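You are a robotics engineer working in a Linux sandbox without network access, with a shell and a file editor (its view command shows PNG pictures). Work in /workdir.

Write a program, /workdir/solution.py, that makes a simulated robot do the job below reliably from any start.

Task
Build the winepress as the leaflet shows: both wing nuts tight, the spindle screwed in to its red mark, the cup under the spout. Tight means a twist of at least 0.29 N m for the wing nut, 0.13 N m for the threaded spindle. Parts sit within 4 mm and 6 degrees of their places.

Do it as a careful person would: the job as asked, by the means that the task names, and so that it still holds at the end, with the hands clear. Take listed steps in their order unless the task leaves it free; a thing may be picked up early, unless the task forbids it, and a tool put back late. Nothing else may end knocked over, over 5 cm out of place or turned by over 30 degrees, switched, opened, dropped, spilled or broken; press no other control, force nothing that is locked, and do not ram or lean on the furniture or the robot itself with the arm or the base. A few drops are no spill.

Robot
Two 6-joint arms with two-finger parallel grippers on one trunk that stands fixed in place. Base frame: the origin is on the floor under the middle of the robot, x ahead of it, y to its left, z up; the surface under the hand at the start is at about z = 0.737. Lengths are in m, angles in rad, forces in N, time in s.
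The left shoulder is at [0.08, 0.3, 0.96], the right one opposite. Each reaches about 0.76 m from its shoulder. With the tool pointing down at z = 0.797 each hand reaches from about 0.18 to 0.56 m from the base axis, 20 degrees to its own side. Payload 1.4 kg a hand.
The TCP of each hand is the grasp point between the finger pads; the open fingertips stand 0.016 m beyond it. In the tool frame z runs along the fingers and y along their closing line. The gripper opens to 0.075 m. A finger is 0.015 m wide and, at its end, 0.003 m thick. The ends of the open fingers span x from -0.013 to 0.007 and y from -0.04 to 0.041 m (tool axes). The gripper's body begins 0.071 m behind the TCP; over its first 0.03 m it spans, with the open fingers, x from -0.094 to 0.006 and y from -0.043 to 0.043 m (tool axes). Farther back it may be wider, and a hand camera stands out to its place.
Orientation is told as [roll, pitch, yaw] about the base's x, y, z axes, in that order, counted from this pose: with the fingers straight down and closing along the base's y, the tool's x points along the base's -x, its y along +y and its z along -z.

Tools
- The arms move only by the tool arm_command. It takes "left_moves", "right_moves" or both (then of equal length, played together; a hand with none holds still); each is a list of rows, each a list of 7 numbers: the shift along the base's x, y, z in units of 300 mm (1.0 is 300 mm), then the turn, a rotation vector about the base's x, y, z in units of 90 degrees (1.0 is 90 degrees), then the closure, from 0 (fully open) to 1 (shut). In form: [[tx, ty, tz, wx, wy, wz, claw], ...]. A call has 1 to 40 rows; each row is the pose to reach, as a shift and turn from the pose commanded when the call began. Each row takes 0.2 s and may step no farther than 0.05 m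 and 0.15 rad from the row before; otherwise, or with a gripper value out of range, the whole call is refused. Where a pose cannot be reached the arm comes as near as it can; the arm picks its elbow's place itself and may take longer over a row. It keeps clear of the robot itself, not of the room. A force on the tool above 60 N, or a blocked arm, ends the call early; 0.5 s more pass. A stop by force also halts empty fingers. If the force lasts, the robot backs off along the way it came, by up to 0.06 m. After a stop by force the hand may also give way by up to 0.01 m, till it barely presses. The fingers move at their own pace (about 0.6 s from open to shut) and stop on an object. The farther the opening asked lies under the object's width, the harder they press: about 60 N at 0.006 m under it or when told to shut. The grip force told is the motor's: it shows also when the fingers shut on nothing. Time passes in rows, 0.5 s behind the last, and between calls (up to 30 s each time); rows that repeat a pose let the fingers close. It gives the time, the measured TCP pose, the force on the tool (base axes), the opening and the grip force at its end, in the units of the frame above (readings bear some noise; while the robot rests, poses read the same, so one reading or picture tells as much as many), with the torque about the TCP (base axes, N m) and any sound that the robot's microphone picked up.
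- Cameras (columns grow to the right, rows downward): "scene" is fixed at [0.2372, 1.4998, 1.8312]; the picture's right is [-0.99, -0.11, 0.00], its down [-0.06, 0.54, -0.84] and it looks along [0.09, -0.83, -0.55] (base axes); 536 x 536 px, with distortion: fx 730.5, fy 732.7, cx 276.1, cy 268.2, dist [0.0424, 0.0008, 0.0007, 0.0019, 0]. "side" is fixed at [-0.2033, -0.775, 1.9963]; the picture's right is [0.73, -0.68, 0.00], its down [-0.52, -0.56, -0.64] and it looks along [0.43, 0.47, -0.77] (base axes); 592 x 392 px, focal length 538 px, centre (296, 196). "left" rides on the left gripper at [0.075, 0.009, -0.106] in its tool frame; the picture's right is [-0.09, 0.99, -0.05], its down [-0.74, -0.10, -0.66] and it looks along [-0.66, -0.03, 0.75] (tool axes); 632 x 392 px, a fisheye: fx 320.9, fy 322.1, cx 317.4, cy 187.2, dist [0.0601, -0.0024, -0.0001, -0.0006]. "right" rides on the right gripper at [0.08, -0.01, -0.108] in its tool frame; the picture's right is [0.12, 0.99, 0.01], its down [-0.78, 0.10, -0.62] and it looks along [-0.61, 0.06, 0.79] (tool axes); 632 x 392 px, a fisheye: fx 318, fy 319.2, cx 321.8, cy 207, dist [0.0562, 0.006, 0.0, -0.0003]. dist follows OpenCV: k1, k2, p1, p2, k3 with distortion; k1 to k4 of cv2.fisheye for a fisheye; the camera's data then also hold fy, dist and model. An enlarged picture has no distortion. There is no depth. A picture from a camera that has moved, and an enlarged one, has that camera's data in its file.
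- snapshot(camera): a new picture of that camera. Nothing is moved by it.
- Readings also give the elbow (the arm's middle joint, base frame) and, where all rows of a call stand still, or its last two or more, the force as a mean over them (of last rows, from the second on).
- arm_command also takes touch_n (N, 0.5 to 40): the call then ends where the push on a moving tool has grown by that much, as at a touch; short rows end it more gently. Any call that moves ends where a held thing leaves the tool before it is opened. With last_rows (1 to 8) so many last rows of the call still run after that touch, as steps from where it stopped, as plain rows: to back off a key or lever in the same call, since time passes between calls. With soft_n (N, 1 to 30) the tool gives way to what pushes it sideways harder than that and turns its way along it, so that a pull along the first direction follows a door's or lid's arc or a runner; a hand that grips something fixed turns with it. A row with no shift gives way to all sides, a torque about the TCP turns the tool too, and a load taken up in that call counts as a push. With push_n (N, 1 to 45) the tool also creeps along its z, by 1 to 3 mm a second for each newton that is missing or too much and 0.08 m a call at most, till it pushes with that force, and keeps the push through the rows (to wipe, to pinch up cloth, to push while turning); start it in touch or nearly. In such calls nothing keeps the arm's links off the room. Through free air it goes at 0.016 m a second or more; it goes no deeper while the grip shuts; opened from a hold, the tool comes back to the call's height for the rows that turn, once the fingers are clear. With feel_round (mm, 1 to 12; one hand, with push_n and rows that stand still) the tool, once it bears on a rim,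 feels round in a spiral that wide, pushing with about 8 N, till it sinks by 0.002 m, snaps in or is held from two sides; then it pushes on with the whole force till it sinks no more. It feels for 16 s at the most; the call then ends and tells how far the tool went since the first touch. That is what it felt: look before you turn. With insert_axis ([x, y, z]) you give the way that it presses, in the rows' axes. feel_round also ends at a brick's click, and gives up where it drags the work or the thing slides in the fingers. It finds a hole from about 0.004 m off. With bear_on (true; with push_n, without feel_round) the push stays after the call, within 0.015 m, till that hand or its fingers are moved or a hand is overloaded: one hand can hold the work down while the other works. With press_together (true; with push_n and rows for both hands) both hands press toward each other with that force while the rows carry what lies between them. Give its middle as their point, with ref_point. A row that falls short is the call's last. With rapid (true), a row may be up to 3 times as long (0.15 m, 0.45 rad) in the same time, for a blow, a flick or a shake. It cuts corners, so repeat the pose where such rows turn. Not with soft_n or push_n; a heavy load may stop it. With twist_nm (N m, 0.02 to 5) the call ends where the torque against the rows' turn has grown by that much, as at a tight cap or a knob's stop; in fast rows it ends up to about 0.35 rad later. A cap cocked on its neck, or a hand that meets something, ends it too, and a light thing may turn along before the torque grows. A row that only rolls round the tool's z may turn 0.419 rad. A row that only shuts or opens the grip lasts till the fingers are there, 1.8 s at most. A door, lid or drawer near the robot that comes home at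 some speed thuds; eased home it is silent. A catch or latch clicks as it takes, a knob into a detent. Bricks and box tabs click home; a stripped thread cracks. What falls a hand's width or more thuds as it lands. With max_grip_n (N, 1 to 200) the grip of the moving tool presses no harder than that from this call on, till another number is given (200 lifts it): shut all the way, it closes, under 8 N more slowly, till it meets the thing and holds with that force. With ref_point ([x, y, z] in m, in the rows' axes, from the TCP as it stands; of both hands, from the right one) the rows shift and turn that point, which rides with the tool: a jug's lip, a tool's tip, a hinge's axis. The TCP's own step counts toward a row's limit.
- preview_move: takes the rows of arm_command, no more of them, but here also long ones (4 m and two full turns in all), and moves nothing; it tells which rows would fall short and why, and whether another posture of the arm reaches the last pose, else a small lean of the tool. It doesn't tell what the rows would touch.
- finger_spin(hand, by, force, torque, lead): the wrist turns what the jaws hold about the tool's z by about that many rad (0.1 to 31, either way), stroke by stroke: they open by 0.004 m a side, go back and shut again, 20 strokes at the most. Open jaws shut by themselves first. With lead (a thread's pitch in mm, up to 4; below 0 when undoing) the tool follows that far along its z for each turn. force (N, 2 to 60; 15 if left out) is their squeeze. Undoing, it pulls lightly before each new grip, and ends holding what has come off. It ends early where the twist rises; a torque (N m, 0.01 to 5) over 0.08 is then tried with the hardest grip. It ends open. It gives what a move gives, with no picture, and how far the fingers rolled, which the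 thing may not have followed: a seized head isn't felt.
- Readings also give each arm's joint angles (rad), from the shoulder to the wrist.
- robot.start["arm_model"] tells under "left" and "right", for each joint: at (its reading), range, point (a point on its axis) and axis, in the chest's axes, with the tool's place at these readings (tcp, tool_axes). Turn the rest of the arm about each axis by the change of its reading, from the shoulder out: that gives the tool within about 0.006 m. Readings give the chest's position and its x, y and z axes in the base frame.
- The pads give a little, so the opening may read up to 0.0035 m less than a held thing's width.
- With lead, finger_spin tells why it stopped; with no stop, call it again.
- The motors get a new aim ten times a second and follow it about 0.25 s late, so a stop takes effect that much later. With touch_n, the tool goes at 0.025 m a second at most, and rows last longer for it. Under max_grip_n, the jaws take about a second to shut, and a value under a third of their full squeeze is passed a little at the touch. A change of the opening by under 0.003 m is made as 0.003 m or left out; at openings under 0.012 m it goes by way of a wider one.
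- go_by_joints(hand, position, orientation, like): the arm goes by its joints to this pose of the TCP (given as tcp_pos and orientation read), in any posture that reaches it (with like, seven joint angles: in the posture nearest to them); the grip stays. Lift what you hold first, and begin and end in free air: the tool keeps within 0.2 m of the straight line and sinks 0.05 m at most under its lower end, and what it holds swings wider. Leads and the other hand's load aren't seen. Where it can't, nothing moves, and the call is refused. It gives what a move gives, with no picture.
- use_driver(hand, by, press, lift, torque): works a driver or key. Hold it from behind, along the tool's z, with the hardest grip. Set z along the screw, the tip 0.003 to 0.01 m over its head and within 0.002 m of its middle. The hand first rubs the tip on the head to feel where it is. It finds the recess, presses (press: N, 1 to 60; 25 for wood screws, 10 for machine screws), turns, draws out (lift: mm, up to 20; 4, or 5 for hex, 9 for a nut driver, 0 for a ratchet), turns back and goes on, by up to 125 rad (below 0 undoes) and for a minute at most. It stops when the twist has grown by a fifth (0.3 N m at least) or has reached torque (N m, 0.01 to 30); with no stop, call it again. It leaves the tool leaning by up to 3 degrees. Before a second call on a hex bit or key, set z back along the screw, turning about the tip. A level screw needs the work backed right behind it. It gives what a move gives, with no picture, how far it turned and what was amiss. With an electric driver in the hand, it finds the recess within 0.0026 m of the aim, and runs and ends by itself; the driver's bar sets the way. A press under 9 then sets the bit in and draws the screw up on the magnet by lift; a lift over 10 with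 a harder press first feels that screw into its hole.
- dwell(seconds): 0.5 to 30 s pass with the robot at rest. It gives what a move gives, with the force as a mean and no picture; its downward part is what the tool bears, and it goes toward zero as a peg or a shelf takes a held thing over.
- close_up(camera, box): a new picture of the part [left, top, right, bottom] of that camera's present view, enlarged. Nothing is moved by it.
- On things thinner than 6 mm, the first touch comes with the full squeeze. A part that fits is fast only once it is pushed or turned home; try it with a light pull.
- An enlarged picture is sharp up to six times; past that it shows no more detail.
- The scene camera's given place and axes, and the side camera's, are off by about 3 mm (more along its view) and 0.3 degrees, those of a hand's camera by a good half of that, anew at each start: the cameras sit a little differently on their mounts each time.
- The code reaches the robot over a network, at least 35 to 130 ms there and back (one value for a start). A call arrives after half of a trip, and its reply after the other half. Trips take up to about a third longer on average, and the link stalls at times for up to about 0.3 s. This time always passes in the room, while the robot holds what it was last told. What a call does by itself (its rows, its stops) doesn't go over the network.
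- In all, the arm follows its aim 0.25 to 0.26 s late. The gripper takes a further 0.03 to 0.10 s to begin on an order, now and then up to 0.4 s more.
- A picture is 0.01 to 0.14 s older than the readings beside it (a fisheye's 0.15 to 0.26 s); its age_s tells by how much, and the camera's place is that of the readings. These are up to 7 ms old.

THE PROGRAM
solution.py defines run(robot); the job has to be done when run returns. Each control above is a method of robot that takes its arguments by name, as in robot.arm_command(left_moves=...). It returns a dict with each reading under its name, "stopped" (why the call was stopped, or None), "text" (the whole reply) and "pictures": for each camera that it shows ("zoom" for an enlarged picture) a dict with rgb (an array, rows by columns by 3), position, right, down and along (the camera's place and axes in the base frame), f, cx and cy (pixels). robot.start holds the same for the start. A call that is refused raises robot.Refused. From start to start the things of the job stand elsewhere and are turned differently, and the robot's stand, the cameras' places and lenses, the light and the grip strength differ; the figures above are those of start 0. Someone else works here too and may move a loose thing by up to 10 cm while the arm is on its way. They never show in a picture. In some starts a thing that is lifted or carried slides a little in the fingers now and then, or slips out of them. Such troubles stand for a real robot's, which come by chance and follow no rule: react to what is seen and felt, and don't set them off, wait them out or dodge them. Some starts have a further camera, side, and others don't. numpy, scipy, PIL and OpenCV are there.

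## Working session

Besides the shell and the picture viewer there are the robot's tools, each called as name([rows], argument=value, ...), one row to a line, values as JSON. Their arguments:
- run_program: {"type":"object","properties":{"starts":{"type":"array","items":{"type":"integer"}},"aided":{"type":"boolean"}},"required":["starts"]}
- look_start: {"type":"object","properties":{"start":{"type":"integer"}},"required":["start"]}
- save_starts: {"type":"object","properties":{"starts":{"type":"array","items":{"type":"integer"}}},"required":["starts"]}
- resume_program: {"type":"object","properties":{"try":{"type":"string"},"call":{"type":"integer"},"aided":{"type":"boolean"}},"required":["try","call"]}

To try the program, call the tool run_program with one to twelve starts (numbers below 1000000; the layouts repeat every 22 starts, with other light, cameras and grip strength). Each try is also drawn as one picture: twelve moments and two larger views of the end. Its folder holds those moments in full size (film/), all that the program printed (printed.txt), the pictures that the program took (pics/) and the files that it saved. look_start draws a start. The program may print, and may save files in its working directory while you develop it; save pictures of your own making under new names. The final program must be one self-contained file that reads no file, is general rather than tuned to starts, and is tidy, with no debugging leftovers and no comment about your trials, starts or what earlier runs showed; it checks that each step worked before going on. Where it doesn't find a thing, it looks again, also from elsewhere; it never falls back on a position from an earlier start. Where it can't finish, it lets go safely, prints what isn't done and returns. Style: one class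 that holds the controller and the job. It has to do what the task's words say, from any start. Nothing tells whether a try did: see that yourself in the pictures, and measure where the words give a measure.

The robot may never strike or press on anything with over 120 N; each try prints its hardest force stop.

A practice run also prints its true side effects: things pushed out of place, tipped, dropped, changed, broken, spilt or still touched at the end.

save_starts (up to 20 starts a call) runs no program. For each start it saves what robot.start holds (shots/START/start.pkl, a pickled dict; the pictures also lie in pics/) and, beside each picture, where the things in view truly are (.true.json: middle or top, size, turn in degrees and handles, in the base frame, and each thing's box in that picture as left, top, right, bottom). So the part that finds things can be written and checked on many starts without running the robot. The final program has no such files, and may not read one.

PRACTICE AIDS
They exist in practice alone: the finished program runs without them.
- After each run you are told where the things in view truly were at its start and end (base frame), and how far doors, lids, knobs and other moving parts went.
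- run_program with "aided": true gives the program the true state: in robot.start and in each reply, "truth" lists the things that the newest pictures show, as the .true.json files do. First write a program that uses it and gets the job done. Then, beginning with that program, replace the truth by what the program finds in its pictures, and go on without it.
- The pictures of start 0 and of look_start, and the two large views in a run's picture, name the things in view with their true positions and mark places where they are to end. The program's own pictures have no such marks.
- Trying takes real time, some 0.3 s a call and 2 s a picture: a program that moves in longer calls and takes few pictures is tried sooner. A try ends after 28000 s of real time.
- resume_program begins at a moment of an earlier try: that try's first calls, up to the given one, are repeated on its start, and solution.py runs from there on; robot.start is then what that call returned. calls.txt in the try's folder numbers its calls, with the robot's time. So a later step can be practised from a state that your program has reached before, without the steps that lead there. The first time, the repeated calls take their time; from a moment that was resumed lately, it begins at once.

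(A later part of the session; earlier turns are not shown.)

```bash
cd /workdir && sed -n 278,312p src/30_vision.py; cat src/60_seeing.py
```

```text
        tones, total = 0, 0
        for view in views:
            coarse = np.stack(np.mgrid[2:view.size[1]:4, 2:view.size[0]:4][::-1], -1)
            clear = np.isinf(cast(view.sees(hidden), view.eye, view.rays(coarse.reshape(-1, 2)))[0])
            clear = cv2.erode(clear.reshape(coarse.shape[:2]).astype(np.float32), np.ones((3, 3)))
            clear = cv2.resize(clear, tuple(view.size)) * (view.rgb.max(-1) > 6)
            clear *= np.clip(-cv2.blur(np.minimum(view.tones[..., 0], 0), (45, 45)) / 0.2, 0.3, 1) ** 2  # less in glare
            pixels = view.project(points)
            weight = view.sample(pixels, clear) * view.inside(pixels) * (0.5 / norm(points - view.eye, axis=-1)) ** 4
            seen = view.sample(pixels, view.tones)
            ground = seen[80:190, 120:360][weight[80:190, 120:360] > 0]
            if len(ground) > 300:
                green = np.median(ground[ground[:, 0] <= np.percentile(ground[:, 0], 60)], 0)
                tones, total = tones + (seen - green) * weight[..., None], total + weight
        shape = (9, *self.COUNTS, -1)
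        self.tones, self.known = (tones / (total[..., None] + 1e-6)).reshape(shape), np.minimum(total / 0.03, 1).reshape(shape)
        self.places = points[:self.COUNTS[0]]
        self.green = (norm(self.tones[0], axis=-1) < 0.15) & (self.known[0, ..., 0] > 0.1)
        self.open = np.ones(self.COUNTS, bool)  # the cells that are still to be searched

    def top(self):
        """Places on the green table top."""
        mask = cv2.morphologyEx(self.green.astype(np.uint8), cv2.MORPH_OPEN, np.ones((9, 9), np.uint8))
        _, labels, stats, middles = cv2.connectedComponentsWithStats(mask)
        large = (stats[:, cv2.CC_STAT_AREA] > 600) & (np.abs(middles[:, 0] * self.CELL + self.CORNER[1]) < 0.7)
        return self.places[large[labels] & (mask > 0)]

    def erase(self, cells):
        self.open &= ~cells
        self.known[:, cells] = 0

    def under(self, body, margin):
        """The cells that a body covers."""
        cells = norm(self.places - body.middle, axis=-1) < body.radius + margin
        cells[cells] = body.distance(self.places[cells] + 0.006 * UP, margin) < margin
    # ------------------------------------------------------------ finding things

    @property
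    def scene(self):
        return self.things + [self.table]

    def place_views(self, shots, reads):
        """Fits each of the survey's (arm, view) shots to the press on its own; returns the views that show it."""
        press, good = self.press, []
        shown = [len(patches(view, [press], self.scene)[0]) / norm(view.eye - press.at) for _, view in shots]
        beliefs = [(arm.errors, arm.doubt, arm.read) for arm in self.arms]
        for k in list(np.argsort(shown)[::-1]) * 2:
            arm, view = shots[k]
            if view not in good:
                arm.stand_at(reads[k])
                hand, wide = view.carrier, arm.hand_doubt() + spread(7, 1)
                hand.local = arm.hand.pose
                score = align([view], [press], hand, wide, self.scene, 9)
                if score > 0.4 and matched(fit([(view, press)], [hand], [wide], self.scene, 0.012)[0]) > 0.42:
                    good.append(view)
                    arm.learn(hand.local, spread(6, 0.7))
        for arm, (errors, doubt, read) in zip(self.arms, beliefs):
            arm.believe(errors, doubt)
            arm.stand_at(read)
        return good

    def register(self, shots):
        """Finds the press in the survey's shots, and with it the table, the kit's size and the arms' errors."""
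        views = [view for _, view in shots]
        hands = [view.carrier for view in views]
        reads = [hand.local for hand in hands]
        chart = Chart(views, self.table.at[2], [])
        chart.open = np.all(np.abs(chart.places[..., :2] - [0.52, 0]) < [0.25, 0.33], -1)
        for _, guess in chart.guesses("press", 0, MM, 8):
            self.press.local = guess
            for hand, read in zip(hands, reads):
                hand.local = read
            good = self.place_views(shots, reads)
            if len(good) >= len(views) / 2:
                break
            self.note("no press at", guess[:3, 3], len(good))
        else:
            raise Failed("the press was not found")
        joints = [arm.inverse(read) for (arm, _), read in zip(shots, reads)]
        priors = [(arm.errors.copy(), arm.doubt.copy()) for arm in self.arms]
        for reach in (0.006, 0.005, 0.003):
            rows = [np.vstack([owner.influence(angles)[:, 6:] * (owner is arm) for (owner, _), angles in zip(shots, joints)])
                    for arm in self.arms]
            doubt = block_diag(*[spread(1.2, 0.3)] * len(views)) + sum(
                some @ prior[6:, 6:] @ some.T for some, (_, prior) in zip(rows, priors))
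            back = sum(some @ (mean - arm.errors)[6:] for some, (mean, _), arm in zip(rows, priors, self.arms))
            believed = [arm.place(angles) for (arm, _), angles in zip(shots, joints)]
            outlines, _ = fit([(view, self.press) for view in good], [self.press] + hands,
                              [spread(30, [0.03, 0.03, 5]), doubt], self.scene, reach,
                              [self.press.local] + believed, np.r_[np.zeros(6), back, 0], 0.05, [self.press])
            seen = np.concatenate([offset(start, hand.local) for start, hand in zip(believed, hands)]) - back
            for arm, some, (mean, prior) in zip(self.arms, rows, priors):
                gain = prior[:, 6:] @ some.T @ np.linalg.inv(doubt + block_diag(*[spread(1, 0.2)] * len(views)))
                arm.believe(mean + gain @ seen, prior)
        for arm, some in zip(self.arms, rows):
            arm.distrust(0.005)  # from here on the press is the datum, wherever it truly stands
            prior, noise = arm.doubt, block_diag(*[spread(1.6, 0.36)] * len(views))
            gain = prior[:, 6:] @ some.T @ np.linalg.inv(some @ prior[6:, 6:] @ some.T + noise)
            arm.believe(arm.errors, prior - 0.985 * gain @ some @ prior[6:])
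        self.scale = self.press.scale
        self.note("press", len(good), self.press.at.round(3).tolist(), round(self.scale / MM, 3))

    def best_views(self, views, body, count=3):
        """The views that show most of a body from nearest by."""
        shown = [len(Outline(view, body, view.sees(self.scene + [body]), 150)) / norm(view.eye - body.middle) for view in views]
        return [views[k] for k in np.argsort(shown)[::-1][:count] if shown[k] > 0.3 * max(shown)]

    def find(self, name, views, chart, known=(), best=0.55):
        """Looks for a part in poses known from before and in the open cells of a chart; adds it to the things."""
        guesses = [guess for tipped in TIPPED.get(name, [0]) for guess in chart.guesses(name, tipped, self.scale, 6)]
        found, scores = None, []
        for guess in [*known, *[guess for _, guess in sorted(guesses, key=lambda guess: -guess[0])[:8]]]:
            part = Body(name, SHAPES[name], guess, scale=self.scale)
            if best > 1.3 and norm(part.middle - found.middle) > 0.015:
                continue
            near, scene = self.best_views(views, part), self.scene + [part]
            score = align(near, [part], part, level_spread(part, 5, min(25, 0.6 / part.radius)), scene, 5)
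            inside = min(thing.distance(0.8 * part.skin(part.pose) + 0.2 * part.middle).min() for thing in self.things)
            if score > max(0.3, best - 0.7) and inside > -0.001 - 0.03 * part.radius:
                score += matched(fit([(view, part) for view in near], [part], [level_spread(part, 4, 8)], scene, 0.005)[0])
                score -= 0.2 * sum(missed == name and norm(place - part.middle) < 0.02 for missed, place in self.misses)
                scores.append((score, part.middle))
                if score > best:
                    best, found = score, part
        if found:
            self.note(name, round(best, 2), round(max([s for s, at in scores if norm(at - found.middle) > 0.03] + [0]), 2), found.middle.round(3).tolist(), end="; ")
            self.things.append(found)
            chart.erase(chart.under(found, 0.008))
        return found

    def chart(self, views):
        """A chart of the table top within reach, less the things that are known."""
        chart = Chart(views, self.table.at[2], self.things)
        places = carry(inv(self.press.pose), chart.places)[..., :2]
        chart.erase(np.any((places < self.bounds[0]) | (places > self.bounds[1]), -1))
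        chart.open &= np.min([norm((chart.places - arm.base)[..., :2], axis=-1) for arm in self.arms], 0) < 0.82
        for thing in self.things:
            chart.erase(chart.under(thing, 0.004))
        return chart

    def find_fixtures(self, views):
        """Finds the table top, the leaflet and the rack with its staves."""
        top = carry(inv(self.press.pose), Chart(views, self.table.at[2], self.things).top())[:, :2]
        (front, right), (back, left) = np.percentile(top, [0.2, 99.8], axis=0)
        self.bounds = np.array([[front, min(right, -left)], [back, max(left, -right)]])
        self.table.shape = Shape([box("green", *self.bounds.T / MM, (-30, 0))])
        chart = self.chart(views)
        rack = self.find("full rack", views, chart)
        if not rack:
            raise Failed("the rack was not found")
        rack.name, rack.shape = "rack", SHAPES["rack"]
        self.things += [Body("stave", SHAPES["stave"], pose(self.scale * np.array(place)), rack, self.scale)
                        for place in RACK_PLACES]

    def take_stock(self, views):
        """Finds anew all that lies loose on the table."""
        loose = [thing for thing in self.things if thing.parent is None and thing.name not in ("press", "rack", "leaflet")]
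        self.things = [thing for thing in self.things if thing not in loose]
        for names in (("leaflet", "foot ring", "top ring", "beam", "plate"), ("block", "cup", "stave", "wing nut", "spindle")):
            chart = self.chart(views)
            for name in names:
                for _ in range(COUNTS.get(name, 1) - len(self.named(name))):
                    self.find(name, views, chart, [thing.pose for thing in loose if thing.name == name])

    def true_mount(self, arm, views):
        """Corrects the camera's place on the hand by where it shows the fingers, open at the start and shut in the views."""
        fingers, start = Body("fingers"), self.robot.start
        pictures = [(start["pictures"][arm.name], start[arm.name + "_width"])] + [(view.picture, arm.opening) for view in views]
        pairs = [(View(picture, Body("camera"), arm.mount), Body("jaws", Shape(finger_solids(opening / MM)), parent=fingers))
                 for picture, opening in pictures]
        fit(pairs, [fingers], [spread(2, 0.1)], [], 0.005)
        arm.mount = inv(fingers.local) @ arm.mount
        for view in views + [arm.camera]:
            view.mount = arm.mount

    def survey(self):
        """Looks over the table with both hands' cameras, each time from somewhat other places."""
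        first, shots = not self.named("rack"), []
        for arm in self.arms:
            self.rest(arm, 0.4)
            self.open(arm, 0.004)
        for arm in self.arms:
            for posture in ((0.4, 0, 1.66), (-0.15, 0, 1.66), (-0.75, 0.1, 1.45), (-0.5, 0.65, 0.7), (0.15, 0.65, 0.75)):
                swing, shoulder, elbow = posture + self.random.uniform(-0.1, 0.1, 3) * [2, 1, 1] * bool(self.surveys)
                joints = np.array([arm.side * swing, shoulder, elbow, *self.REST[3:]])
                if first or self.gaps(arm.balls(joints, arm.opening)).min() > 0.025:
                    self.travel(arm, joints)
                    view = self.shoot(arm) if first else self.get_bearings(arm)
                    shots.append((arm, view.kept(arm.read if first else arm.hand.pose)))
            self.rest(arm)
            if not self.surveys:
                self.true_mount(arm, [view for owner, view in shots if owner is arm])
        self.surveys += 1
        if first:
            self.register(shots)
            self.find_fixtures([view for _, view in shots])
        self.take_stock([view for _, view in shots])

    def look_closer(self, part):
        """Finds a loose part anew, about where it is thought to be, in views from nearby; returns it."""
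        arm, views = min(self.arms, key=lambda arm: norm(arm.base - part.middle)), []
        for aside in (-0.4, 0.4):
            hands = [arm.stance(part.middle, heading(part.middle - arm.base) + aside, dip * DEG, far)
                     for dip in (35, 45, 55, 65, 75) for far in (0.22, 0.26, 0.3, 0.36)]
            self.travel(arm, min(hands, key=lambda hand: self.strain(arm, [hand], arm.opening) + 5 * norm(hand[:3, 3] - part.middle)))
            views.append(self.get_bearings(arm).kept(arm.hand.pose))
        self.things.remove(part)
        chart = self.chart(views)
        chart.open &= norm(chart.places - part.middle, axis=-1) < 0.13
        found = self.find(part.name, views, chart, [part.pose], 0.9)
        if not found:
            self.misses.append((part.name, part.middle))
            raise Failed(f"the {part.name} is not seen from nearby")
        return found

    def named(self, name):
        return [thing for thing in self.things if thing.name == name]

    # ------------------------------------------------------------ looking closely

    def shoot(self, arm, about=None, radius=0.0):
        """A new view from an arm's camera, enlarged to a ball about a point if one is given."""
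        if about is None:
            picture = self.robot.snapshot(camera=arm.name)["pictures"][arm.name]
        else:
            lens = arm.camera
            half = np.clip(lens.focal[0] * radius / norm(about - lens.eye), 55, 190)
            middle = np.clip(lens.project(about), half, lens.size - half)
            picture = self.robot.close_up(camera=arm.name, box=[*map(float, np.r_[middle - half, middle + half])])
            picture = picture["pictures"]["zoom"]
        return View(picture, arm.hand, arm.mount)

    def look(self, views, doubts, marks=(), reach=0.005):
        """Fits the hands, and the bodies within their doubts, to fresh views; the marks stand fast. Returns the outlines."""
        hands = [arm.hand for arm in self.arms]
        outlines, left = fit([(view, body) for view in views for body in [*doubts, *marks]], hands + list(doubts),
                             [arm.hand_doubt() for arm in self.arms] + list(doubts.values()), self.scene + hands, reach)
        for arm, block in zip(self.arms, (slice(0, 6), slice(6, 12))):
            arm.learn(arm.hand.local, left=left[block, block])
        return outlines

    def get_bearings(self, arm):
        """Finds anew where the hand is, from a full view of the press; returns the view."""
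        view, wide = self.shoot(arm), arm.hand_doubt() + spread(3, 0.7)
        align([view], [self.press], arm.hand, wide, self.scene, 6)
        outlines, left = fit([(view, self.press)], [arm.hand], [wide], self.scene, 0.006)
        if matched(outlines) > 0.35:
            arm.learn(arm.hand.local, left[:6, :6])
        arm.loosen(1.0)
        return view
```

```bash
cd /workdir && cat src/70_handling.py src/75_placing.py
```

```text
    # ------------------------------------------------------------ choosing how to hold a part

    def ways_to_hold(self, part, path, seated=False, among=None):
        """For each arm and grip that can take the part through the poses of a path: the least strain, and the part's turn."""
        found, saved = {}, (part.parent, part.local)
        threaded = seated and part.name in THREADS
        for angle in np.linspace(0, 2 * PI, 24 if threaded else TURNS.get(part.name, 2), endpoint=False):
            frames = [frame @ turn(z=angle) for frame in path]
            part.parent, part.local = None, frames[-1]
            for arm, grip in itertools.product(self.arms, GRIPS[part.name]) if among is None else among:
                stages = frames[:-1] + [shifted(frames[-1], seated * grip.above * MM * UP)]
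                stages += [frames[-1] @ turn(z=-FIRST_TURN)] * threaded
                tools = [stage @ grip.tool(self.scale) for stage in stages]
                strain = self.strain(arm, tools, grip.opening(self.scale, 3 if seated else 4.5), [part] * seated) + grip.cost
                if strain < found.get((arm, grip), [math.inf])[0]:
                    found[arm, grip] = strain, turn(z=angle)
        part.parent, part.local = saved
        return found

    def ways_to_lift(self, part, frame, among=None):
        return self.ways_to_hold(part, [shifted(frame, 0.025 * UP), frame], among=among)

    def ways_to_seat(self, part, path):
        return self.ways_to_hold(part, [shifted(path[0].pose, 0.01 * UP), path[-1].pose], True)

    def plan(self, parts, ends):
        """The easiest move that takes one of the parts to its seat in one of the ways that serve there."""
        return min([Move(strain + ends[way][0], *way, part, part.pose @ spin, ends[way][1]) for part in parts
                    for way, (strain, spin) in self.ways_to_lift(part, part.pose, ends).items()], default=Move())

    def free_spots(self, part, like):
        """Poses, in random order, in which the part could lie on the table as it does in the given one, or a stave stand."""
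        tipped = math.atan2(like[2, 1], like[2, 2]) / DEG
        tipped = math.copysign(min(TIPPED.get(part.name, [0]), key=lambda angle: abs(angle - abs(tipped))), tipped)
        points = np.c_[self.random.uniform(self.bounds[0] + 0.035, [0.1, self.bounds[1, 1]], (1500, 2)), np.zeros(1500)]
        for point in carry(self.press.pose, points):
            flat = lying(part.name, tipped * (part.name != "stave" or self.random.random() < 0.5), self.scale)
            frame = pose(point) @ turn(z=self.random.uniform(0, 2 * PI)) @ flat
            skin = part.skin(frame)
            if (abs(point[1]) < 0.5 and carry(inv(self.press.pose), skin)[:, 0].min() > self.bounds[0, 0]
                    and self.gaps(np.c_[skin, 0 * skin[:, 0]], [part, self.table]).min() > 0.018):
                yield frame

    def some(self, ways):
        """A few of the ways to hold a part, drawn by lot; the easier ones more often."""
        return sorted(ways, key=lambda way: ways[way][0] ** 2 * self.random.random())[:6]

    def stopover(self, part, starts, ends):
        """A move that lays the part down elsewhere; at best where it can be taken up in one of the ways of the ends."""
        moves, serving = [], 0
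        for spot in itertools.islice(self.free_spots(part, part.pose), 1200 // TURNS.get(part.name, 2)):
            onward = [strain + ends[way][0] for way, (strain, _) in self.ways_to_lift(part, spot, self.some(ends)).items()]
            for way, (strain, spin) in self.ways_to_lift(part, spot, self.some(starts) * bool(onward or not serving)).items():
                cost = strain + starts[way][0] + min(onward, default=20) + 2 * norm(spot[:3, 3] - part.at)
                moves.append(Move(cost, *way, part, part.pose @ starts[way][1], spot @ spin))
                serving += bool(onward)
            if serving > 40:
                break
        return min(moves, default=Move())

    def handover(self, part, starts, ends):
        """A move that holds the part up for the other arm to take it over in one of the ways of the ends."""
        moves = []
        for _ in range(800 // TURNS.get(part.name, 2)):
            spot = pose(self.random.uniform((0.35, -0.3, 0.9), (0.6, 0.3, 1.05))) @ turn(z=self.random.uniform(0, 2 * PI))
            skin = part.skin(spot)
            if self.gaps(np.c_[skin, 0 * skin[:, 0]], [part]).min() < 0.04:
                continue
            gives, takes = [self.ways_to_lift(part, spot, self.some(ways)) for ways in (starts, ends)]
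            for give, take in itertools.product(gives, takes):
                first, second = [way[0].solve(spot @ ways[way][1] @ way[1].tool(self.scale)) for way, ways in ((give, gives), (take, takes))]
                apart = give[0].apart(take[0].balls(second, 0.04), first) if give[0] is not take[0] else 0
                if apart > 0.035:
                    cost = starts[give][0] + gives[give][0] + takes[take][0] + ends[take][0] + 0.1 / apart
                    then = Move(cost, *take, part, spot @ takes[take][1], ends[take][1])
                    moves.append(Move(cost, *give, part, part.pose @ starts[give][1], spot @ gives[give][1], then))
        return min(moves, default=Move())

    def detour(self, part, ends):
        """The easiest move after which a part that cannot go straight to its seat can be held anew."""
        starts = self.ways_to_lift(part, part.pose, list(itertools.product(self.arms, GRIPS[part.name] + rough_grips(part))))
        if not (starts and ends):
            return Move()
        move = self.stopover(part, starts, ends)
        return min(move, self.handover(part, starts, ends)) if move.strain > 6 and "ring" in part.name else move

    # ------------------------------------------------------------ taking parts up and laying them down

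    def in_hand(self, arm, loose=1.0):
        """Covariance of the held part's pose between the fingers."""
        return spread(np.array([2, 1.5, 2]) * loose, np.array([1.5, 4, 1.5]) * loose, inv(arm.held.local) @ pose(0.008 * UP))

    def sight(self, arm, part, doubt):
        """Finds a part, with what it stands in, within some millimetres of where it was last seen."""
        view, base = self.shoot(arm), part.parent if part.parent in self.things else part
        group, doubts = [base] + [thing for thing in self.things if thing.parent is base], {part: spread(0.3, 0.8)}
        if base is not self.press:
            doubts[base] = level_spread(base, doubt, doubt / len(group) ** 0.5, 2 if base.parent else 0.2)
            if doubt > 3:
                align([view], group, base, doubts[base], self.scene, 5)
        marks = [thing for thing in self.things if thing in (self.press, *group) and thing not in doubts]
        if matched(self.look([view], doubts, marks, doubt * MM), part) < 0.35:
            self.misses.append((part.name, part.middle))
            part.attach(None)
            raise Failed(f"the {part.name} is not where it was")

    def pick(self, move):
        """Takes a part up and sees how it sits in the hand."""
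        arm, grip, part = move.arm, move.grip, move.part
        part.local = part.local @ inv(part.pose) @ move.start
        tool = grip.tool(self.scale)
        back = unit(UP - (part.pose @ tool)[:3, 2])
        self.open(arm, grip.opening(self.scale))
        self.travel(arm, shifted(part.pose @ tool, 0.05 * back))
        self.sight(arm, part, 5)
        self.settle(arm, shifted(part.pose @ tool, 0.025 * back), 2 * MM, 1)
        self.sight(arm, part, 2.5)
        spare = self.table.distance(carry(part.pose @ tool, arm.hand.shape.corners * MM)).min()
        self.settle(arm, shifted(part.pose @ tool, -np.clip(spare - 0.3 * MM, 0, grip.sink * MM) * UP), 1.2 * MM, 3)
        if norm(arm.lag) > 0.0045:
            raise Failed(f"the fingers do not get around the {part.name}")
        local = inv(arm.hand.pose) @ part.pose
        exact = grip.rough is None
        self.open(arm, exact * grip.width * self.scale - 0.01)
        self.note("closed", round(arm.opening / MM, 1), round(grip.width * self.scale / MM, 1), tw(offset(arm.hand.pose, part.pose @ tool)))
        if not (-4.5 * MM < arm.opening - grip.width * self.scale < 3 * MM if exact else arm.grips):
            raise Failed(f"the {part.name} is not properly between the fingers")
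        part.parent, part.local, arm.held, arm.grip, arm.lay = arm.hand, local, part, grip, move.start
        if self.other(arm).held:
            self.release(self.other(arm), 8)
            self.rest(self.other(arm))
        self.slide(arm, shifted(arm.hand.pose, 0.03 * UP), 0.007)
        if exact and matched(self.look([self.shoot(arm)], {part: self.in_hand(arm)}, reach=0.008), part) < 0.3:
            raise Failed(f"the {part.name} is not seen in the hand")
        self.note("in hand", tw(offset(np.eye(4), part.local @ tool)))

    def hand_for(self, arm, frame):
        """The hand's pose that puts the held part at the frame."""
        return frame @ inv(arm.held.local)

    def release(self, arm, spare=4):
        """Lets go of the held part and backs off."""
        self.play(arm, [arm.joints])
        if arm.held.parent is arm.hand:
            arm.held.attach(None)
        arm.held = None
        self.open(arm, arm.grip.opening(self.scale, spare))
        self.slide(arm, shifted(arm.hand.pose, 0.025 * unit(UP - arm.hand.pose[:3, 2])), 0.008)

    def lay_down(self, arm, frame):
        """Lays the held part on the table."""
        part = arm.held
        self.travel(arm, self.hand_for(arm, shifted(frame, 0.025 * UP)))
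        self.look([self.shoot(arm)], {part: self.in_hand(arm, 0.6)} if arm.grip.rough is None else {}, [self.press])
        self.settle(arm, self.hand_for(arm, shifted(frame, 0.008 * UP)), 1.5 * MM, 2)
        self.slide(arm, self.hand_for(arm, shifted(frame, -0.004 * UP)), 0.002)
        self.release(arm, 8)
        part.local = shifted(frame, (part.at - frame[:3, 3]) * [1, 1, 0])

    def draw_near(self, ring):
        """Hooks the fingertips into a ring that cannot be gripped where it lies, and draws it toward the robot."""
        moves = []
        for arm, tilt, roll, slant in itertools.product(self.arms, range(36, 61, 4), (-1, -0.5, 0, 0.5, 1), np.linspace(-0.8, 0.8, 9)):
            azimuth = heading(ring.at - arm.base)
            way = -rot((azimuth + slant) * UP)[:, 0]
            tip = ring.point(ring.shape.high * UP) + 36 * self.scale * way + 0.003 * UP
            tool = tool_pose(tip, azimuth, tilt * DEG) @ pose(-0.016 * UP) @ turn(z=roll)
            skin = np.vstack([ring.skin(shifted(ring.pose, far * way)) for far in (0.025, 0.05)])
            room = self.gaps(np.c_[skin, 0 * skin[:, 0]], [ring, self.table]).min()
            strain = self.strain(arm, [shifted(tool, far * way - 0.008 * UP) for far in (0, 0.05)], 0, [ring])
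            moves.append(Move(strain + 2 * abs(slant) + 0.03 * tilt - 150 * min(room, 0.015), arm, start=tool, end=shifted(tool, 0.055 * way)))
        move = min(moves)
        if move.strain == math.inf:
            raise Failed(f"the {ring.name} is out of reach")
        self.open(move.arm, 0)
        self.travel(move.arm, shifted(move.start @ pose(-0.02 * UP), 0.02 * UP))
        self.sight(move.arm, ring, 5)
        self.settle(move.arm, move.start, 2 * MM, 2)
        for tool, height in ((move.start, -0.011), (move.end, -0.011), (move.end, 0.02)):
            self.slide(move.arm, shifted(tool, height * UP), 0.005)
        ring.local = shifted(ring.local, 0.9 * (move.end - move.start)[:3, 3])

    def loose(self, name):
        """The parts of that name that are next in line: strays before those in the rack."""
        parts = [part for part in self.named(name) if part.parent is not self.press]
        if not parts:
            raise Failed(f"no {name} is found")
        return [part for part in parts if part.parent is None] or parts

    def fetch(self, parts, path):
        """Takes up one of the parts in a way that serves for its path into the press, if need be by way of other places."""
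        name, ends = parts[0].name, self.ways_to_seat(parts[0], path)
        if name in THREADS:
            parts = [self.look_closer(self.plan(parts, ends).part or parts[0])]
        for stops in range(5):
            move, detour = self.plan(parts, ends), Move()
            if move.strain > 3.5 + 3 * stops:
                detour = next((each for each in (self.detour(part, ends) for part in parts) if each.arm), detour)
            self.note("plan", name, *[f"{m.strain:.1f} {m.arm.name} {m.grip.azimuth} {m.grip.tilt} {m.grip.above};" if m.arm else "-;" for m in (move, detour)])
            if move < detour:
                self.pick(move)
                return move
            if detour.then:
                self.pick(detour)
                self.travel(detour.arm, self.hand_for(detour.arm, detour.end))
                self.settle(detour.arm, self.hand_for(detour.arm, detour.end), 2 * MM, 2)
                self.pick(detour.then)
                return detour.then
            if detour.arm:
                self.pick(detour)
                self.lay_down(detour.arm, detour.end)
            elif ends and "ring" in name:
                self.draw_near(parts[0])
            else:
                break
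            parts = [self.look_closer(detour.part or parts[0])]
        raise Failed(f"no way to take the {name} to its place")
    # ------------------------------------------------------------ putting parts in place

    def watch(self, arm, points, tools):
        """Places the other arm's camera to see the points with this hand at its first pose, and clear of all of them."""
        other, middle, best = self.other(arm), np.mean(points, 0), (-math.inf, None)
        working, *swept = [arm.balls(arm.solve(tool), arm.opening) for tool in [*tools, arm.hand.pose]]
        own = unit((tools[0] @ arm.mount)[:3, 3] - middle)
        poses = [other.hand.pose] + [other.stance(middle, -other.side * azimuth * DEG, dip * DEG, far)
                                     for azimuth in range(0, 121, 15) for dip in (18, 30, 42, 54) for far in (0.32, 0.38)]
        for hand in poses:
            camera, strain = hand @ other.mount, self.strain(other, [hand], other.opening)
            local, rays = carry(inv(camera), points), unit(points - camera[:3, 3])
            if strain < math.inf:
                scene = [thing for thing in self.things if thing is not arm.held] + [Body("hand", other.hand.shape, hand)]
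                seen = cast(scene, camera[:3, 3], rays)[0] > norm(local, axis=1) - 0.012
                seen &= other.camera.inside(other.camera.lens(local), 15)
                seen &= np.all(norm(np.cross(rays[:, None], working[:, :3] - camera[:3, 3]), axis=-1) > working[:, 3], 1)
                joints = other.solve(hand)
                apart = min(other.apart(np.vstack([working, *swept]), joints) - 0.09,
                            self.gaps(other.balls(joints, other.opening)).min(), 0.03)
                score = (3 * seen.mean() + norm(np.cross(own, rays[0])) - 0.3 * strain + 60 * apart
                         - 2 * norm(local[0]) + 0.5 * (hand is poses[0]))
                best = max(best, (score, hand), key=lambda entry: entry[0])
        if best[1] is not poses[0]:
            self.travel(other, best[1])
            self.get_bearings(other)

    def inspect(self, arm, part, doubts, reach=0.004):
        """Fits a part at the press, and what else is in doubt, to enlarged views from both hands; tells how well."""
        views = [self.shoot(each, part.middle - 0.01 * UP, part.radius + 0.025) for each in (arm, self.other(arm))]
        marks = [thing for thing in self.fitted("foot ring") + self.fitted("beam") + [self.press] if thing not in doubts]
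        score = matched(self.look(views, doubts, marks, reach), part)
        if score < 0.4:
            arm.distrust(0.003)
            score = matched(self.look(views, doubts, marks, 0.012), part)
        return score

    def line_up(self, arm, gate):
        """Brings the held part, by sight, to just above a frame on its path."""
        part, base = arm.held, gate.parent
        within = 0.7 * MM + 0.005 * part.radius
        for attempt in range(6):
            doubts = {part: self.in_hand(arm, 0.25 if attempt else 0.6)}
            if base is not self.press:
                doubts[base] = level_spread(base, 0.5, 0.3, 0.05)
            if self.inspect(arm, part, doubts, 0.003 if attempt else 0.006) < 0.25:
                raise Failed(f"the {part.name} is not seen in the hand")
            goal = shifted(gate.pose, 0.003 * UP)
            error = offset(part.pose, goal)
            self.note("line up", tw(error))
            if norm(error[3:]) > 0.5:
                raise Failed(f"the {part.name} has turned in the fingers")
            if math.hypot(*error[:2], 0.4 * error[2], 0.5 * part.radius * norm(error[3:])) < within * (1 + 0.15 * attempt):
                return
            self.settle(arm, self.hand_for(arm, goal), 0.8 * within)

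    def seek(self, arm, gate):
        """Lowers the held part past a frame at which it may catch, feeling about if it does; tells whether it passed."""
        part = arm.held
        aim = self.hand_for(arm, shifted(gate.pose, -0.0065 * UP))
        self.slide(arm, aim, 0.0015)
        circle = [0.0015 * np.array([math.cos(angle), math.sin(angle), 0]) for angle in np.linspace(0, 2 * PI, 7)]
        for attempt in range(7):
            if attempt % 2:
                self.inspect(arm, part, {part: self.in_hand(arm, 0.4)})
            error = part.at - gate.at
            self.note("seek", tw(offset(gate.pose, part.pose)), arm.force)
            if error[2] < -0.004 or norm(error[:2]) > 0.0035:
                return error[2] < -0.004
            aim = shifted(aim, -0.6 * error * [1, 1, 0] - 0.0005 * UP)
            self.play(arm, [arm.solve(shifted(aim, step)) for step in circle + [0]])
        return False

    def sits(self, part, seat, above=0.0):
        """Whether a part is at its seat, or at most so far above it."""
        error = offset(seat.pose, part.pose)
        self.note("seat", tw(error))
        return (norm(error[:2]) < (2.5 if part.name == "cup" else 5) * MM and error[2] < above + 2.5 * MM
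                and norm(error[3:5 if part.name in (*TURNS, *THREADS) else 6]) < 5.5 * DEG)

    def lower(self, arm, path):
        """Takes the held part from above its path down to its seat at the path's end."""
        part, above = arm.held, arm.grip.above * MM
        for _ in range(4):
            for gate, onward in zip(path, path[1:]):
                self.line_up(arm, gate)
                drop = gate.at[2] - onward.at[2]
                if drop > 0.004 and not self.seek(arm, gate):
                    break
                height = above - 0.004 if onward is path[-1] else 0.003 + 0.05 * drop
                self.slide(arm, self.hand_for(arm, shifted(onward.pose, height * UP)), 0.003 + 0.04 * drop)
            else:
                self.inspect(arm, part, {part: self.in_hand(arm, 0.4)})
                if self.sits(part, path[-1], above + 0.002):
                    return
            path = path[path.index(gate):]
            self.slide(arm, self.hand_for(arm, shifted(gate.pose, 0.005 * UP)), 0.003)
        raise Failed(f"the {part.name} does not go into its place")

    def put(self, arm, path):
        """Puts the held part into the press along a path of frames, lets go and sees that it sits."""
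        part, seat = arm.held, path[-1]
        start = self.hand_for(arm, shifted(path[0].pose, 0.014 * UP))
        tools = [start, self.hand_for(arm, seat.pose), swung(start, seat.at, -FIRST_TURN * (part.name in THREADS))]
        skin = part.skin(path[0].pose)
        self.travel(arm, start)
        self.watch(arm, np.r_[[path[0].at], skin[::len(skin) // 12 + 1]], tools)
        self.lower(arm, path)
        if part.name in THREADS:
            self.start_thread(arm, seat)
        self.release(arm, 15 if part.name in THREADS else 4)
        part.local = shifted(part.pose, (seat.at - part.at) * UP)
        if self.inspect(arm, part, {part: spread(2, 2)}, 0.006) < 0.3 or not self.sits(part, seat):
            raise Failed(f"the {part.name} does not sit in its place")
        part.attach(self.press)
```

```bash
cd /workdir && cat src/80_screwing.py src/90_job.py; cat dev/go.py dev/build.py dev/lib.py
```

```text
    # ------------------------------------------------------------ screwing

    def circle(self, arm, tool, axis, first, last, pace=0.1):
        """Swings a hand pose about the upright through a point, from one angle to another."""
        angles = np.linspace(first, last, int(abs(last - first) / pace) + 2)[1:]
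        self.play(arm, [arm.solve(swung(tool, axis, angle)) for angle in angles])

    def start_thread(self, arm, seat):
        """Turns the held part under a light push until a light pull no longer lifts it."""
        part = arm.held
        tool = self.hand_for(arm, shifted(seat.pose, -0.003 * UP))
        end = -FIRST_TURN
        while end > -2.0 and self.strain(arm, [swung(tool, seat.at, end - 0.1)], arm.opening, [part]) < 2:
            end -= 0.1
        for _ in range(4):
            self.circle(arm, tool, seat.at, 0, end, 0.08)
            self.slide(arm, shifted(swung(tool, seat.at, end), 0.008 * UP), 0.002)
            self.inspect(arm, part, {part: self.in_hand(arm, 0.4)})
            risen = part.at[2] - seat.at[2]
            self.note("thread", round(end / DEG), round(risen / MM, 1), arm.force)
            self.slide(arm, swung(tool, seat.at, end), 0.002)
            if risen < 0.002:
                return
            self.circle(arm, tool, seat.at, end, 0, 0.08)
        raise Failed(f"the {part.name}'s thread does not take")

    def hold_on(self, part, height, azimuth, tilt):
        """The hand's pose with the fingers on both sides of an upright part's axis."""
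        return tool_pose(part.point((0, 0, height)), azimuth, tilt * DEG) @ pose(-0.01 * UP)

    def sweep(self, part, seat):
        """The arm, the tilt and the widest span of azimuths in which a hand can go round the part, all its way down."""
        best, (height, width) = (0.0,), np.array(THREADS[part.name].holds).T
        for arm, tilt in itertools.product(self.arms, (54, 62, 70, 78, 86)):
            worth = 0.0
            for azimuth in heading(part.at - arm.base) + np.arange(-65, 66, 5) * DEG:
                tool = self.hold_on(part, height.min(), azimuth, tilt)
                strain = self.strain(arm, [tool, shifted(tool, seat.at - part.at)], (width.max() + 16) * MM, [part])
                first = first if worth else azimuth
                worth = worth + 1 - 0.2 * strain if strain < 2.5 else 0.0
                best = max(best, (worth, arm, tilt, first, azimuth), key=lambda entry: entry[0])
        if not best[0]:
            raise Failed(f"no room to turn the {part.name}")
        return best[1:]

    def stroke(self, arm, part, seat, tool, angle, idle):
        """Turns the gripped part clockwise by the angle or until it is tight; returns the twists that were felt."""
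        thread, turned, twists = THREADS[part.name], 0.0, [idle]
        while turned < angle and twists[-1] < idle + thread.twist:
            step = max(2.5, (idle + thread.twist - twists[-1]) / 0.033) * DEG
            step = min(angle - turned, step if part.at[2] - seat.at[2] < 0.002 else 0.9)
            self.circle(arm, tool, seat.at, -turned, -turned - step, 0.03 + 0.1 * step)
            turned += step + 1e-9
            twists.append((arm.torque + np.cross(arm.hand.at - seat.at, arm.force))[2])
        return twists[1:]

    def tighten(self, part, seat):
        """Screws a part whose thread has taken down to its seat, stroke by stroke, and tightens it."""
        thread, idling, firm = THREADS[part.name], [0.03], 0
        arm, tilt, low, high = self.sweep(part, seat)
        self.note("sweep", arm.name, tilt, round(low / DEG), round(high / DEG))
        error = offset(seat.pose, part.pose)
        part.local = seat.local @ pose(error[2] * UP) @ turn(z=error[5])
        height, width = thread.holds[-1]
        wide = max(0.04, width * self.scale + 0.015)
        self.open(arm, wide)
        self.watch(arm, part.skin(part.pose), [self.hold_on(part, height, azimuth, tilt) for azimuth in np.linspace(high, low, 4)])
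        tool = self.hold_on(part, height, low, tilt)
        self.travel(arm, tool @ pose(-0.025 * UP))
        self.inspect(arm, part, {part: spread([0.05, 0.05, 1], [0.1, 0.1, 10])}, 0.006)
        self.slide(arm, tool, 0.006)
        for _ in range(60):
            quarters = math.floor((high + 0.1 - heading(part.pose[:3, 0])) / (PI / 2))
            azimuth = heading(part.pose[:3, 0]) + quarters * PI / 2
            if len(thread.holds) == 1 or azimuth < low + 0.3:
                quarters, azimuth = quarters + 1, high
            height, width = thread.holds[quarters % len(thread.holds)]
            self.circle(arm, self.hold_on(part, height, 0, tilt), seat.at, heading(tool[:3, 2]), azimuth, 0.12)
            if self.inspect(arm, part, {part: spread([0.05, 0.05, 0.7], [0.1, 0.1, 10])}, 0.006) < 0.25:
                raise Failed(f"the {part.name} is no longer seen on its thread")
            tool = self.hold_on(part, height, azimuth, tilt)
            self.settle(arm, tool, 2 * MM, 2)
            self.open(arm, width * self.scale - 0.012)
            before = heading(arm.hand.pose[:3, 2])
            twists = self.stroke(arm, part, seat, tool, azimuth - low, np.median(idling))
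            turned = wrap(heading(arm.hand.pose[:3, 2]) - before)
            self.note("stroke", round((part.at - seat.at)[2] / MM, 1), round(arm.opening / MM, 1), round(turned / DEG), np.round(np.array(twists) * 100).astype(int))
            tool = swung(tool, seat.at, turned)
            self.open(arm, wide)
            home, twist = part.at[2] - seat.at[2] < 0.002, twists[-1] - np.median(idling)
            firm = firm + 1 if home and twist > 1.25 * thread.needed else 0
            part.local = part.local @ turn(z=turned) @ pose(turned / (2 * PI) * thread.pitch * MM * UP)
            if firm and (twist > thread.twist or firm > 2):
                self.slide(arm, shifted(tool @ pose(-0.03 * UP), 0.005 * UP), 0.008)
                return
            idling += twists[-1:] * (not home)
        raise Failed(f"the {part.name} does not get tight")
    # ------------------------------------------------------------ the job

    def install(self, parts, *path):
        """Puts one of the parts into the press along a path of frames; returns that part."""
        move = self.fetch(parts, path)
        self.put(move.arm, [Body("gate", None, gate.local @ move.end, gate.parent) for gate in path])
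        part = move.part
        if part.name not in THREADS:
            play = np.array([1, 1, 0, 0, 0, part.name not in TURNS]) * (part.name not in ("beam", "stave"))
            part.local = inv(self.press.pose) @ nudged(path[-1].pose, play * offset(path[-1].pose, part.pose @ inv(move.end)))
        return part

    def fitted(self, name):
        return [part for part in self.named(name) if part.parent is self.press]

    def set_foot_ring(self):
        self.install(self.loose("foot ring"), *[self.press.spot(0, 0, z, PI / 2) for z in (STUD_TOP, CONE_TOP, TRAY_TOP)])

    def set_stave(self, number):
        """Fills a slot, the far ones first; if that takes a grip for which the rack leaves no room, by way of a nearer slot."""
        foot = self.fitted("foot ring")[0]
        slot, *others = [[foot.spot(*slot_frame(k)[:2, 3], z, k * 36 * DEG) for z in (FOOT_HEIGHT, SLOT_FLOOR)]
                         for k in (5, 4, 6, 3, 7, 2, 8, 1, 9, 0)[number:]]
        if self.standing_in(slot):
            return
        staves = [stave for other in others for stave in self.standing_in(other)] or self.loose("stave")
        ends = self.ways_to_seat(staves[0], slot)
        least, relay = self.plan(staves, ends).strain, None
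        for other in others * bool(least > 3.5 and staves[0].parent is not self.press):
            onward = self.ways_to_lift(staves[0], other[1].pose, ends)
            if onward:
                strain = (min(onward[way][0] + ends[way][0] for way in onward)
                          + self.plan(staves, self.ways_to_seat(staves[0], other)).strain)
                least, relay = (strain, other) if strain < least else (least, relay)
        self.install([self.install(staves, *relay)] if relay else staves, *slot)

    def standing_in(self, slot):
        """The stave in a slot, as a list; it is taken to stand square there."""
        staves = [stave for stave in self.named("stave") if norm(stave.middle - slot[1].point(stave.shape.middle)) < 0.006]
        for stave in staves:
            stave.parent, stave.local = self.press, inv(self.press.pose) @ slot[1].pose
        return staves

    def set_top_ring(self):
        tops = SLOT_FLOOR + STAVE_LENGTH
        self.install(self.loose("top ring"), *[self.fitted("foot ring")[0].spot(0, 0, z) for z in (tops, tops - GROOVE)])

    def set_plate(self):
        foot, top = self.fitted("foot ring")[0], self.fitted("top ring")[0]
        self.install(self.loose("plate"), top.spot(0, 0, TOP_HEIGHT), foot.spot(0, 0, FOOT_HEIGHT), foot.spot(0, 0, 0))

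    def set_beam(self):
        self.install(self.loose("beam"), *[self.press.spot(0, 0, z, PI / 2) for z in (STUD_TOP, SHOULDER)])

    def set_screw(self, name, y, top, taken, home):
        """Starts a threaded part, unless it is on its thread already, and screws it home."""
        top, taken, home = [self.press.spot(0, y, z) for z in (top, taken, home)]
        started = [part for part in self.fitted(name) if norm(part.at - home.at) < 0.03]
        self.tighten(started[0] if started else self.install(self.loose(name), top, taken), home)

    def set_nut(self, side):
        self.set_screw("wing nut", side * POST_Y, STUD_TOP, STUD_TOP - 6, SHOULDER + BEAM_HEIGHT)

    def set_spindle(self):
        bush = SHOULDER + BUSH_TOP
        self.set_screw("spindle", 0, bush, bush - 10, bush - RED_MARK)

    def set_cup(self):
        self.install(self.loose("cup"), *[self.press.spot(x, 0, BOARD_TOP) for x in (CUP_X - 24, CUP_X, CUP_X)])

    def steps(self):
        return [("find the parts", self.survey), ("set the foot ring", self.set_foot_ring),
                *[(f"set stave {k + 1}", functools.partial(self.set_stave, k)) for k in range(10)],
                ("set the top ring", self.set_top_ring), ("set the plate", self.set_plate), ("set the beam", self.set_beam),
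                ("tighten the left wing nut", lambda: self.set_nut(1)), ("tighten the right wing nut", lambda: self.set_nut(-1)),
                ("screw in the spindle", self.set_spindle), ("set the cup", self.set_cup)]

    def withdraw(self):
        """Lays down what a hand holds, and takes both hands clear."""
        for arm in sorted(self.arms, key=lambda arm: arm.hand.at[2]):
            if arm.held:
                ways = ((spot, self.ways_to_lift(arm.held, spot, [(arm, arm.grip)])) for spot in self.free_spots(arm.held, arm.lay))
                moves = (Move(strain + 3 * norm(spot[:3, 3] - arm.held.at), end=spot @ spin)
                         for spot, way in ways for strain, spin in way.values())
                move = min(itertools.islice(moves, 30), default=None)
                if not move:
                    raise Failed(f"no room to lay the {arm.held.name} down")
                self.lay_down(arm, move.end)
            elif arm.grips:
                self.open(arm, arm.opening + 0.014)
            self.rest(arm, 0.4)

    def build(self):
        """Takes the steps in their order; after a setback it withdraws, looks over the table and tries again."""
        steps, setbacks = self.steps() + [("take the hands clear", self.withdraw)], 0
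        while steps and setbacks < 8:
            what, step = steps[0]
            try:
                if setbacks:
                    self.withdraw()
                    self.survey()
                if not (setbacks and step == self.survey):
                    step()
                self.note("DONE", what)
                steps, setbacks = steps[1:], 0
            except (Failed, self.robot.Refused) as trouble:
                print(f"Trying to {what}: {trouble}.")
                setbacks += 1
        if steps:
            with contextlib.suppress(Failed, self.robot.Refused):
                self.withdraw()
            print("Not done: " + ", ".join(what for what, _ in steps) + ".")


def run(robot):
    Builder(robot).build()
CP=None; FIRST=0; LAST=99; ONLY=None; MAXFAIL=3
class Enough(BaseException): pass
def run(robot):
    import traceback, builtins
    b=begin(robot,CP); out=sys.stdout; sys.stdout=open('log.txt','w'); t0=time.time(); fails=[]; last=['']
    steps=[s for k,s in enumerate(b.steps()) if ((k in ONLY) if ONLY else FIRST<=k<=LAST)]
    Builder.steps=lambda s: steps
    def pr(*a,**k):
        k['flush']=True
        if a and a[0]=='DONE': last[0]=a[1]; return mark(b,f'{a[1]} real {time.time()-t0:.0f}')
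        builtins.print(*a,**k)
        if a and str(a[0]).startswith('Trying'):
            fails.append(f'@{b.robot.n} '+a[0][14:]); mark(b,'FAIL')
            if len(fails)>=MAXFAIL: raise Enough
    globals()['print']=pr
    try: b.build()
    except Enough: pass
    except Exception as e:
        traceback.print_exc(file=sys.stdout); mark(b,'CRASH'); fails.append('CRASH '+repr(e))
    sys.stdout=out; print('last:',last[0],*fails,'real',round(time.time()-t0))
"""build.py [experiment.py] [NAME=VALUE ...] -> /workdir/solution.py"""
import sys
exec(open('/workdir/dev/lib.py').read().split('_p=')[0])
text=source()
for a in sys.argv[1:]:
    if a==sys.argv[1]: text+='\n'+open('/workdir/dev/aids.py').read()
    text+='\n'+(a if '=' in a else open(a).read())+'\n'
compile(text,'solution.py','exec'); open('/workdir/solution.py','w').write(text); print(len(text.splitlines()),'lines')
import glob as _g, pickle, json, time, sys, os
def source():
    out=''
    for f in sorted(_g.glob('/workdir/src/[0-9]*.py')):
        t=open(f).read().rstrip('\n')+'\n'
        out+=('' if not out else '\n' if t.startswith('    ') else '\n\n')+t
    return out
_p=f'/workdir/tmp/all_{os.getpid()%8}.py'; open(_p,'w').write(source()); exec(compile(source(),_p,'exec'))
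exec(compile(open('/workdir/dev/aids.py').read(),'/workdir/dev/aids.py','exec'))
```

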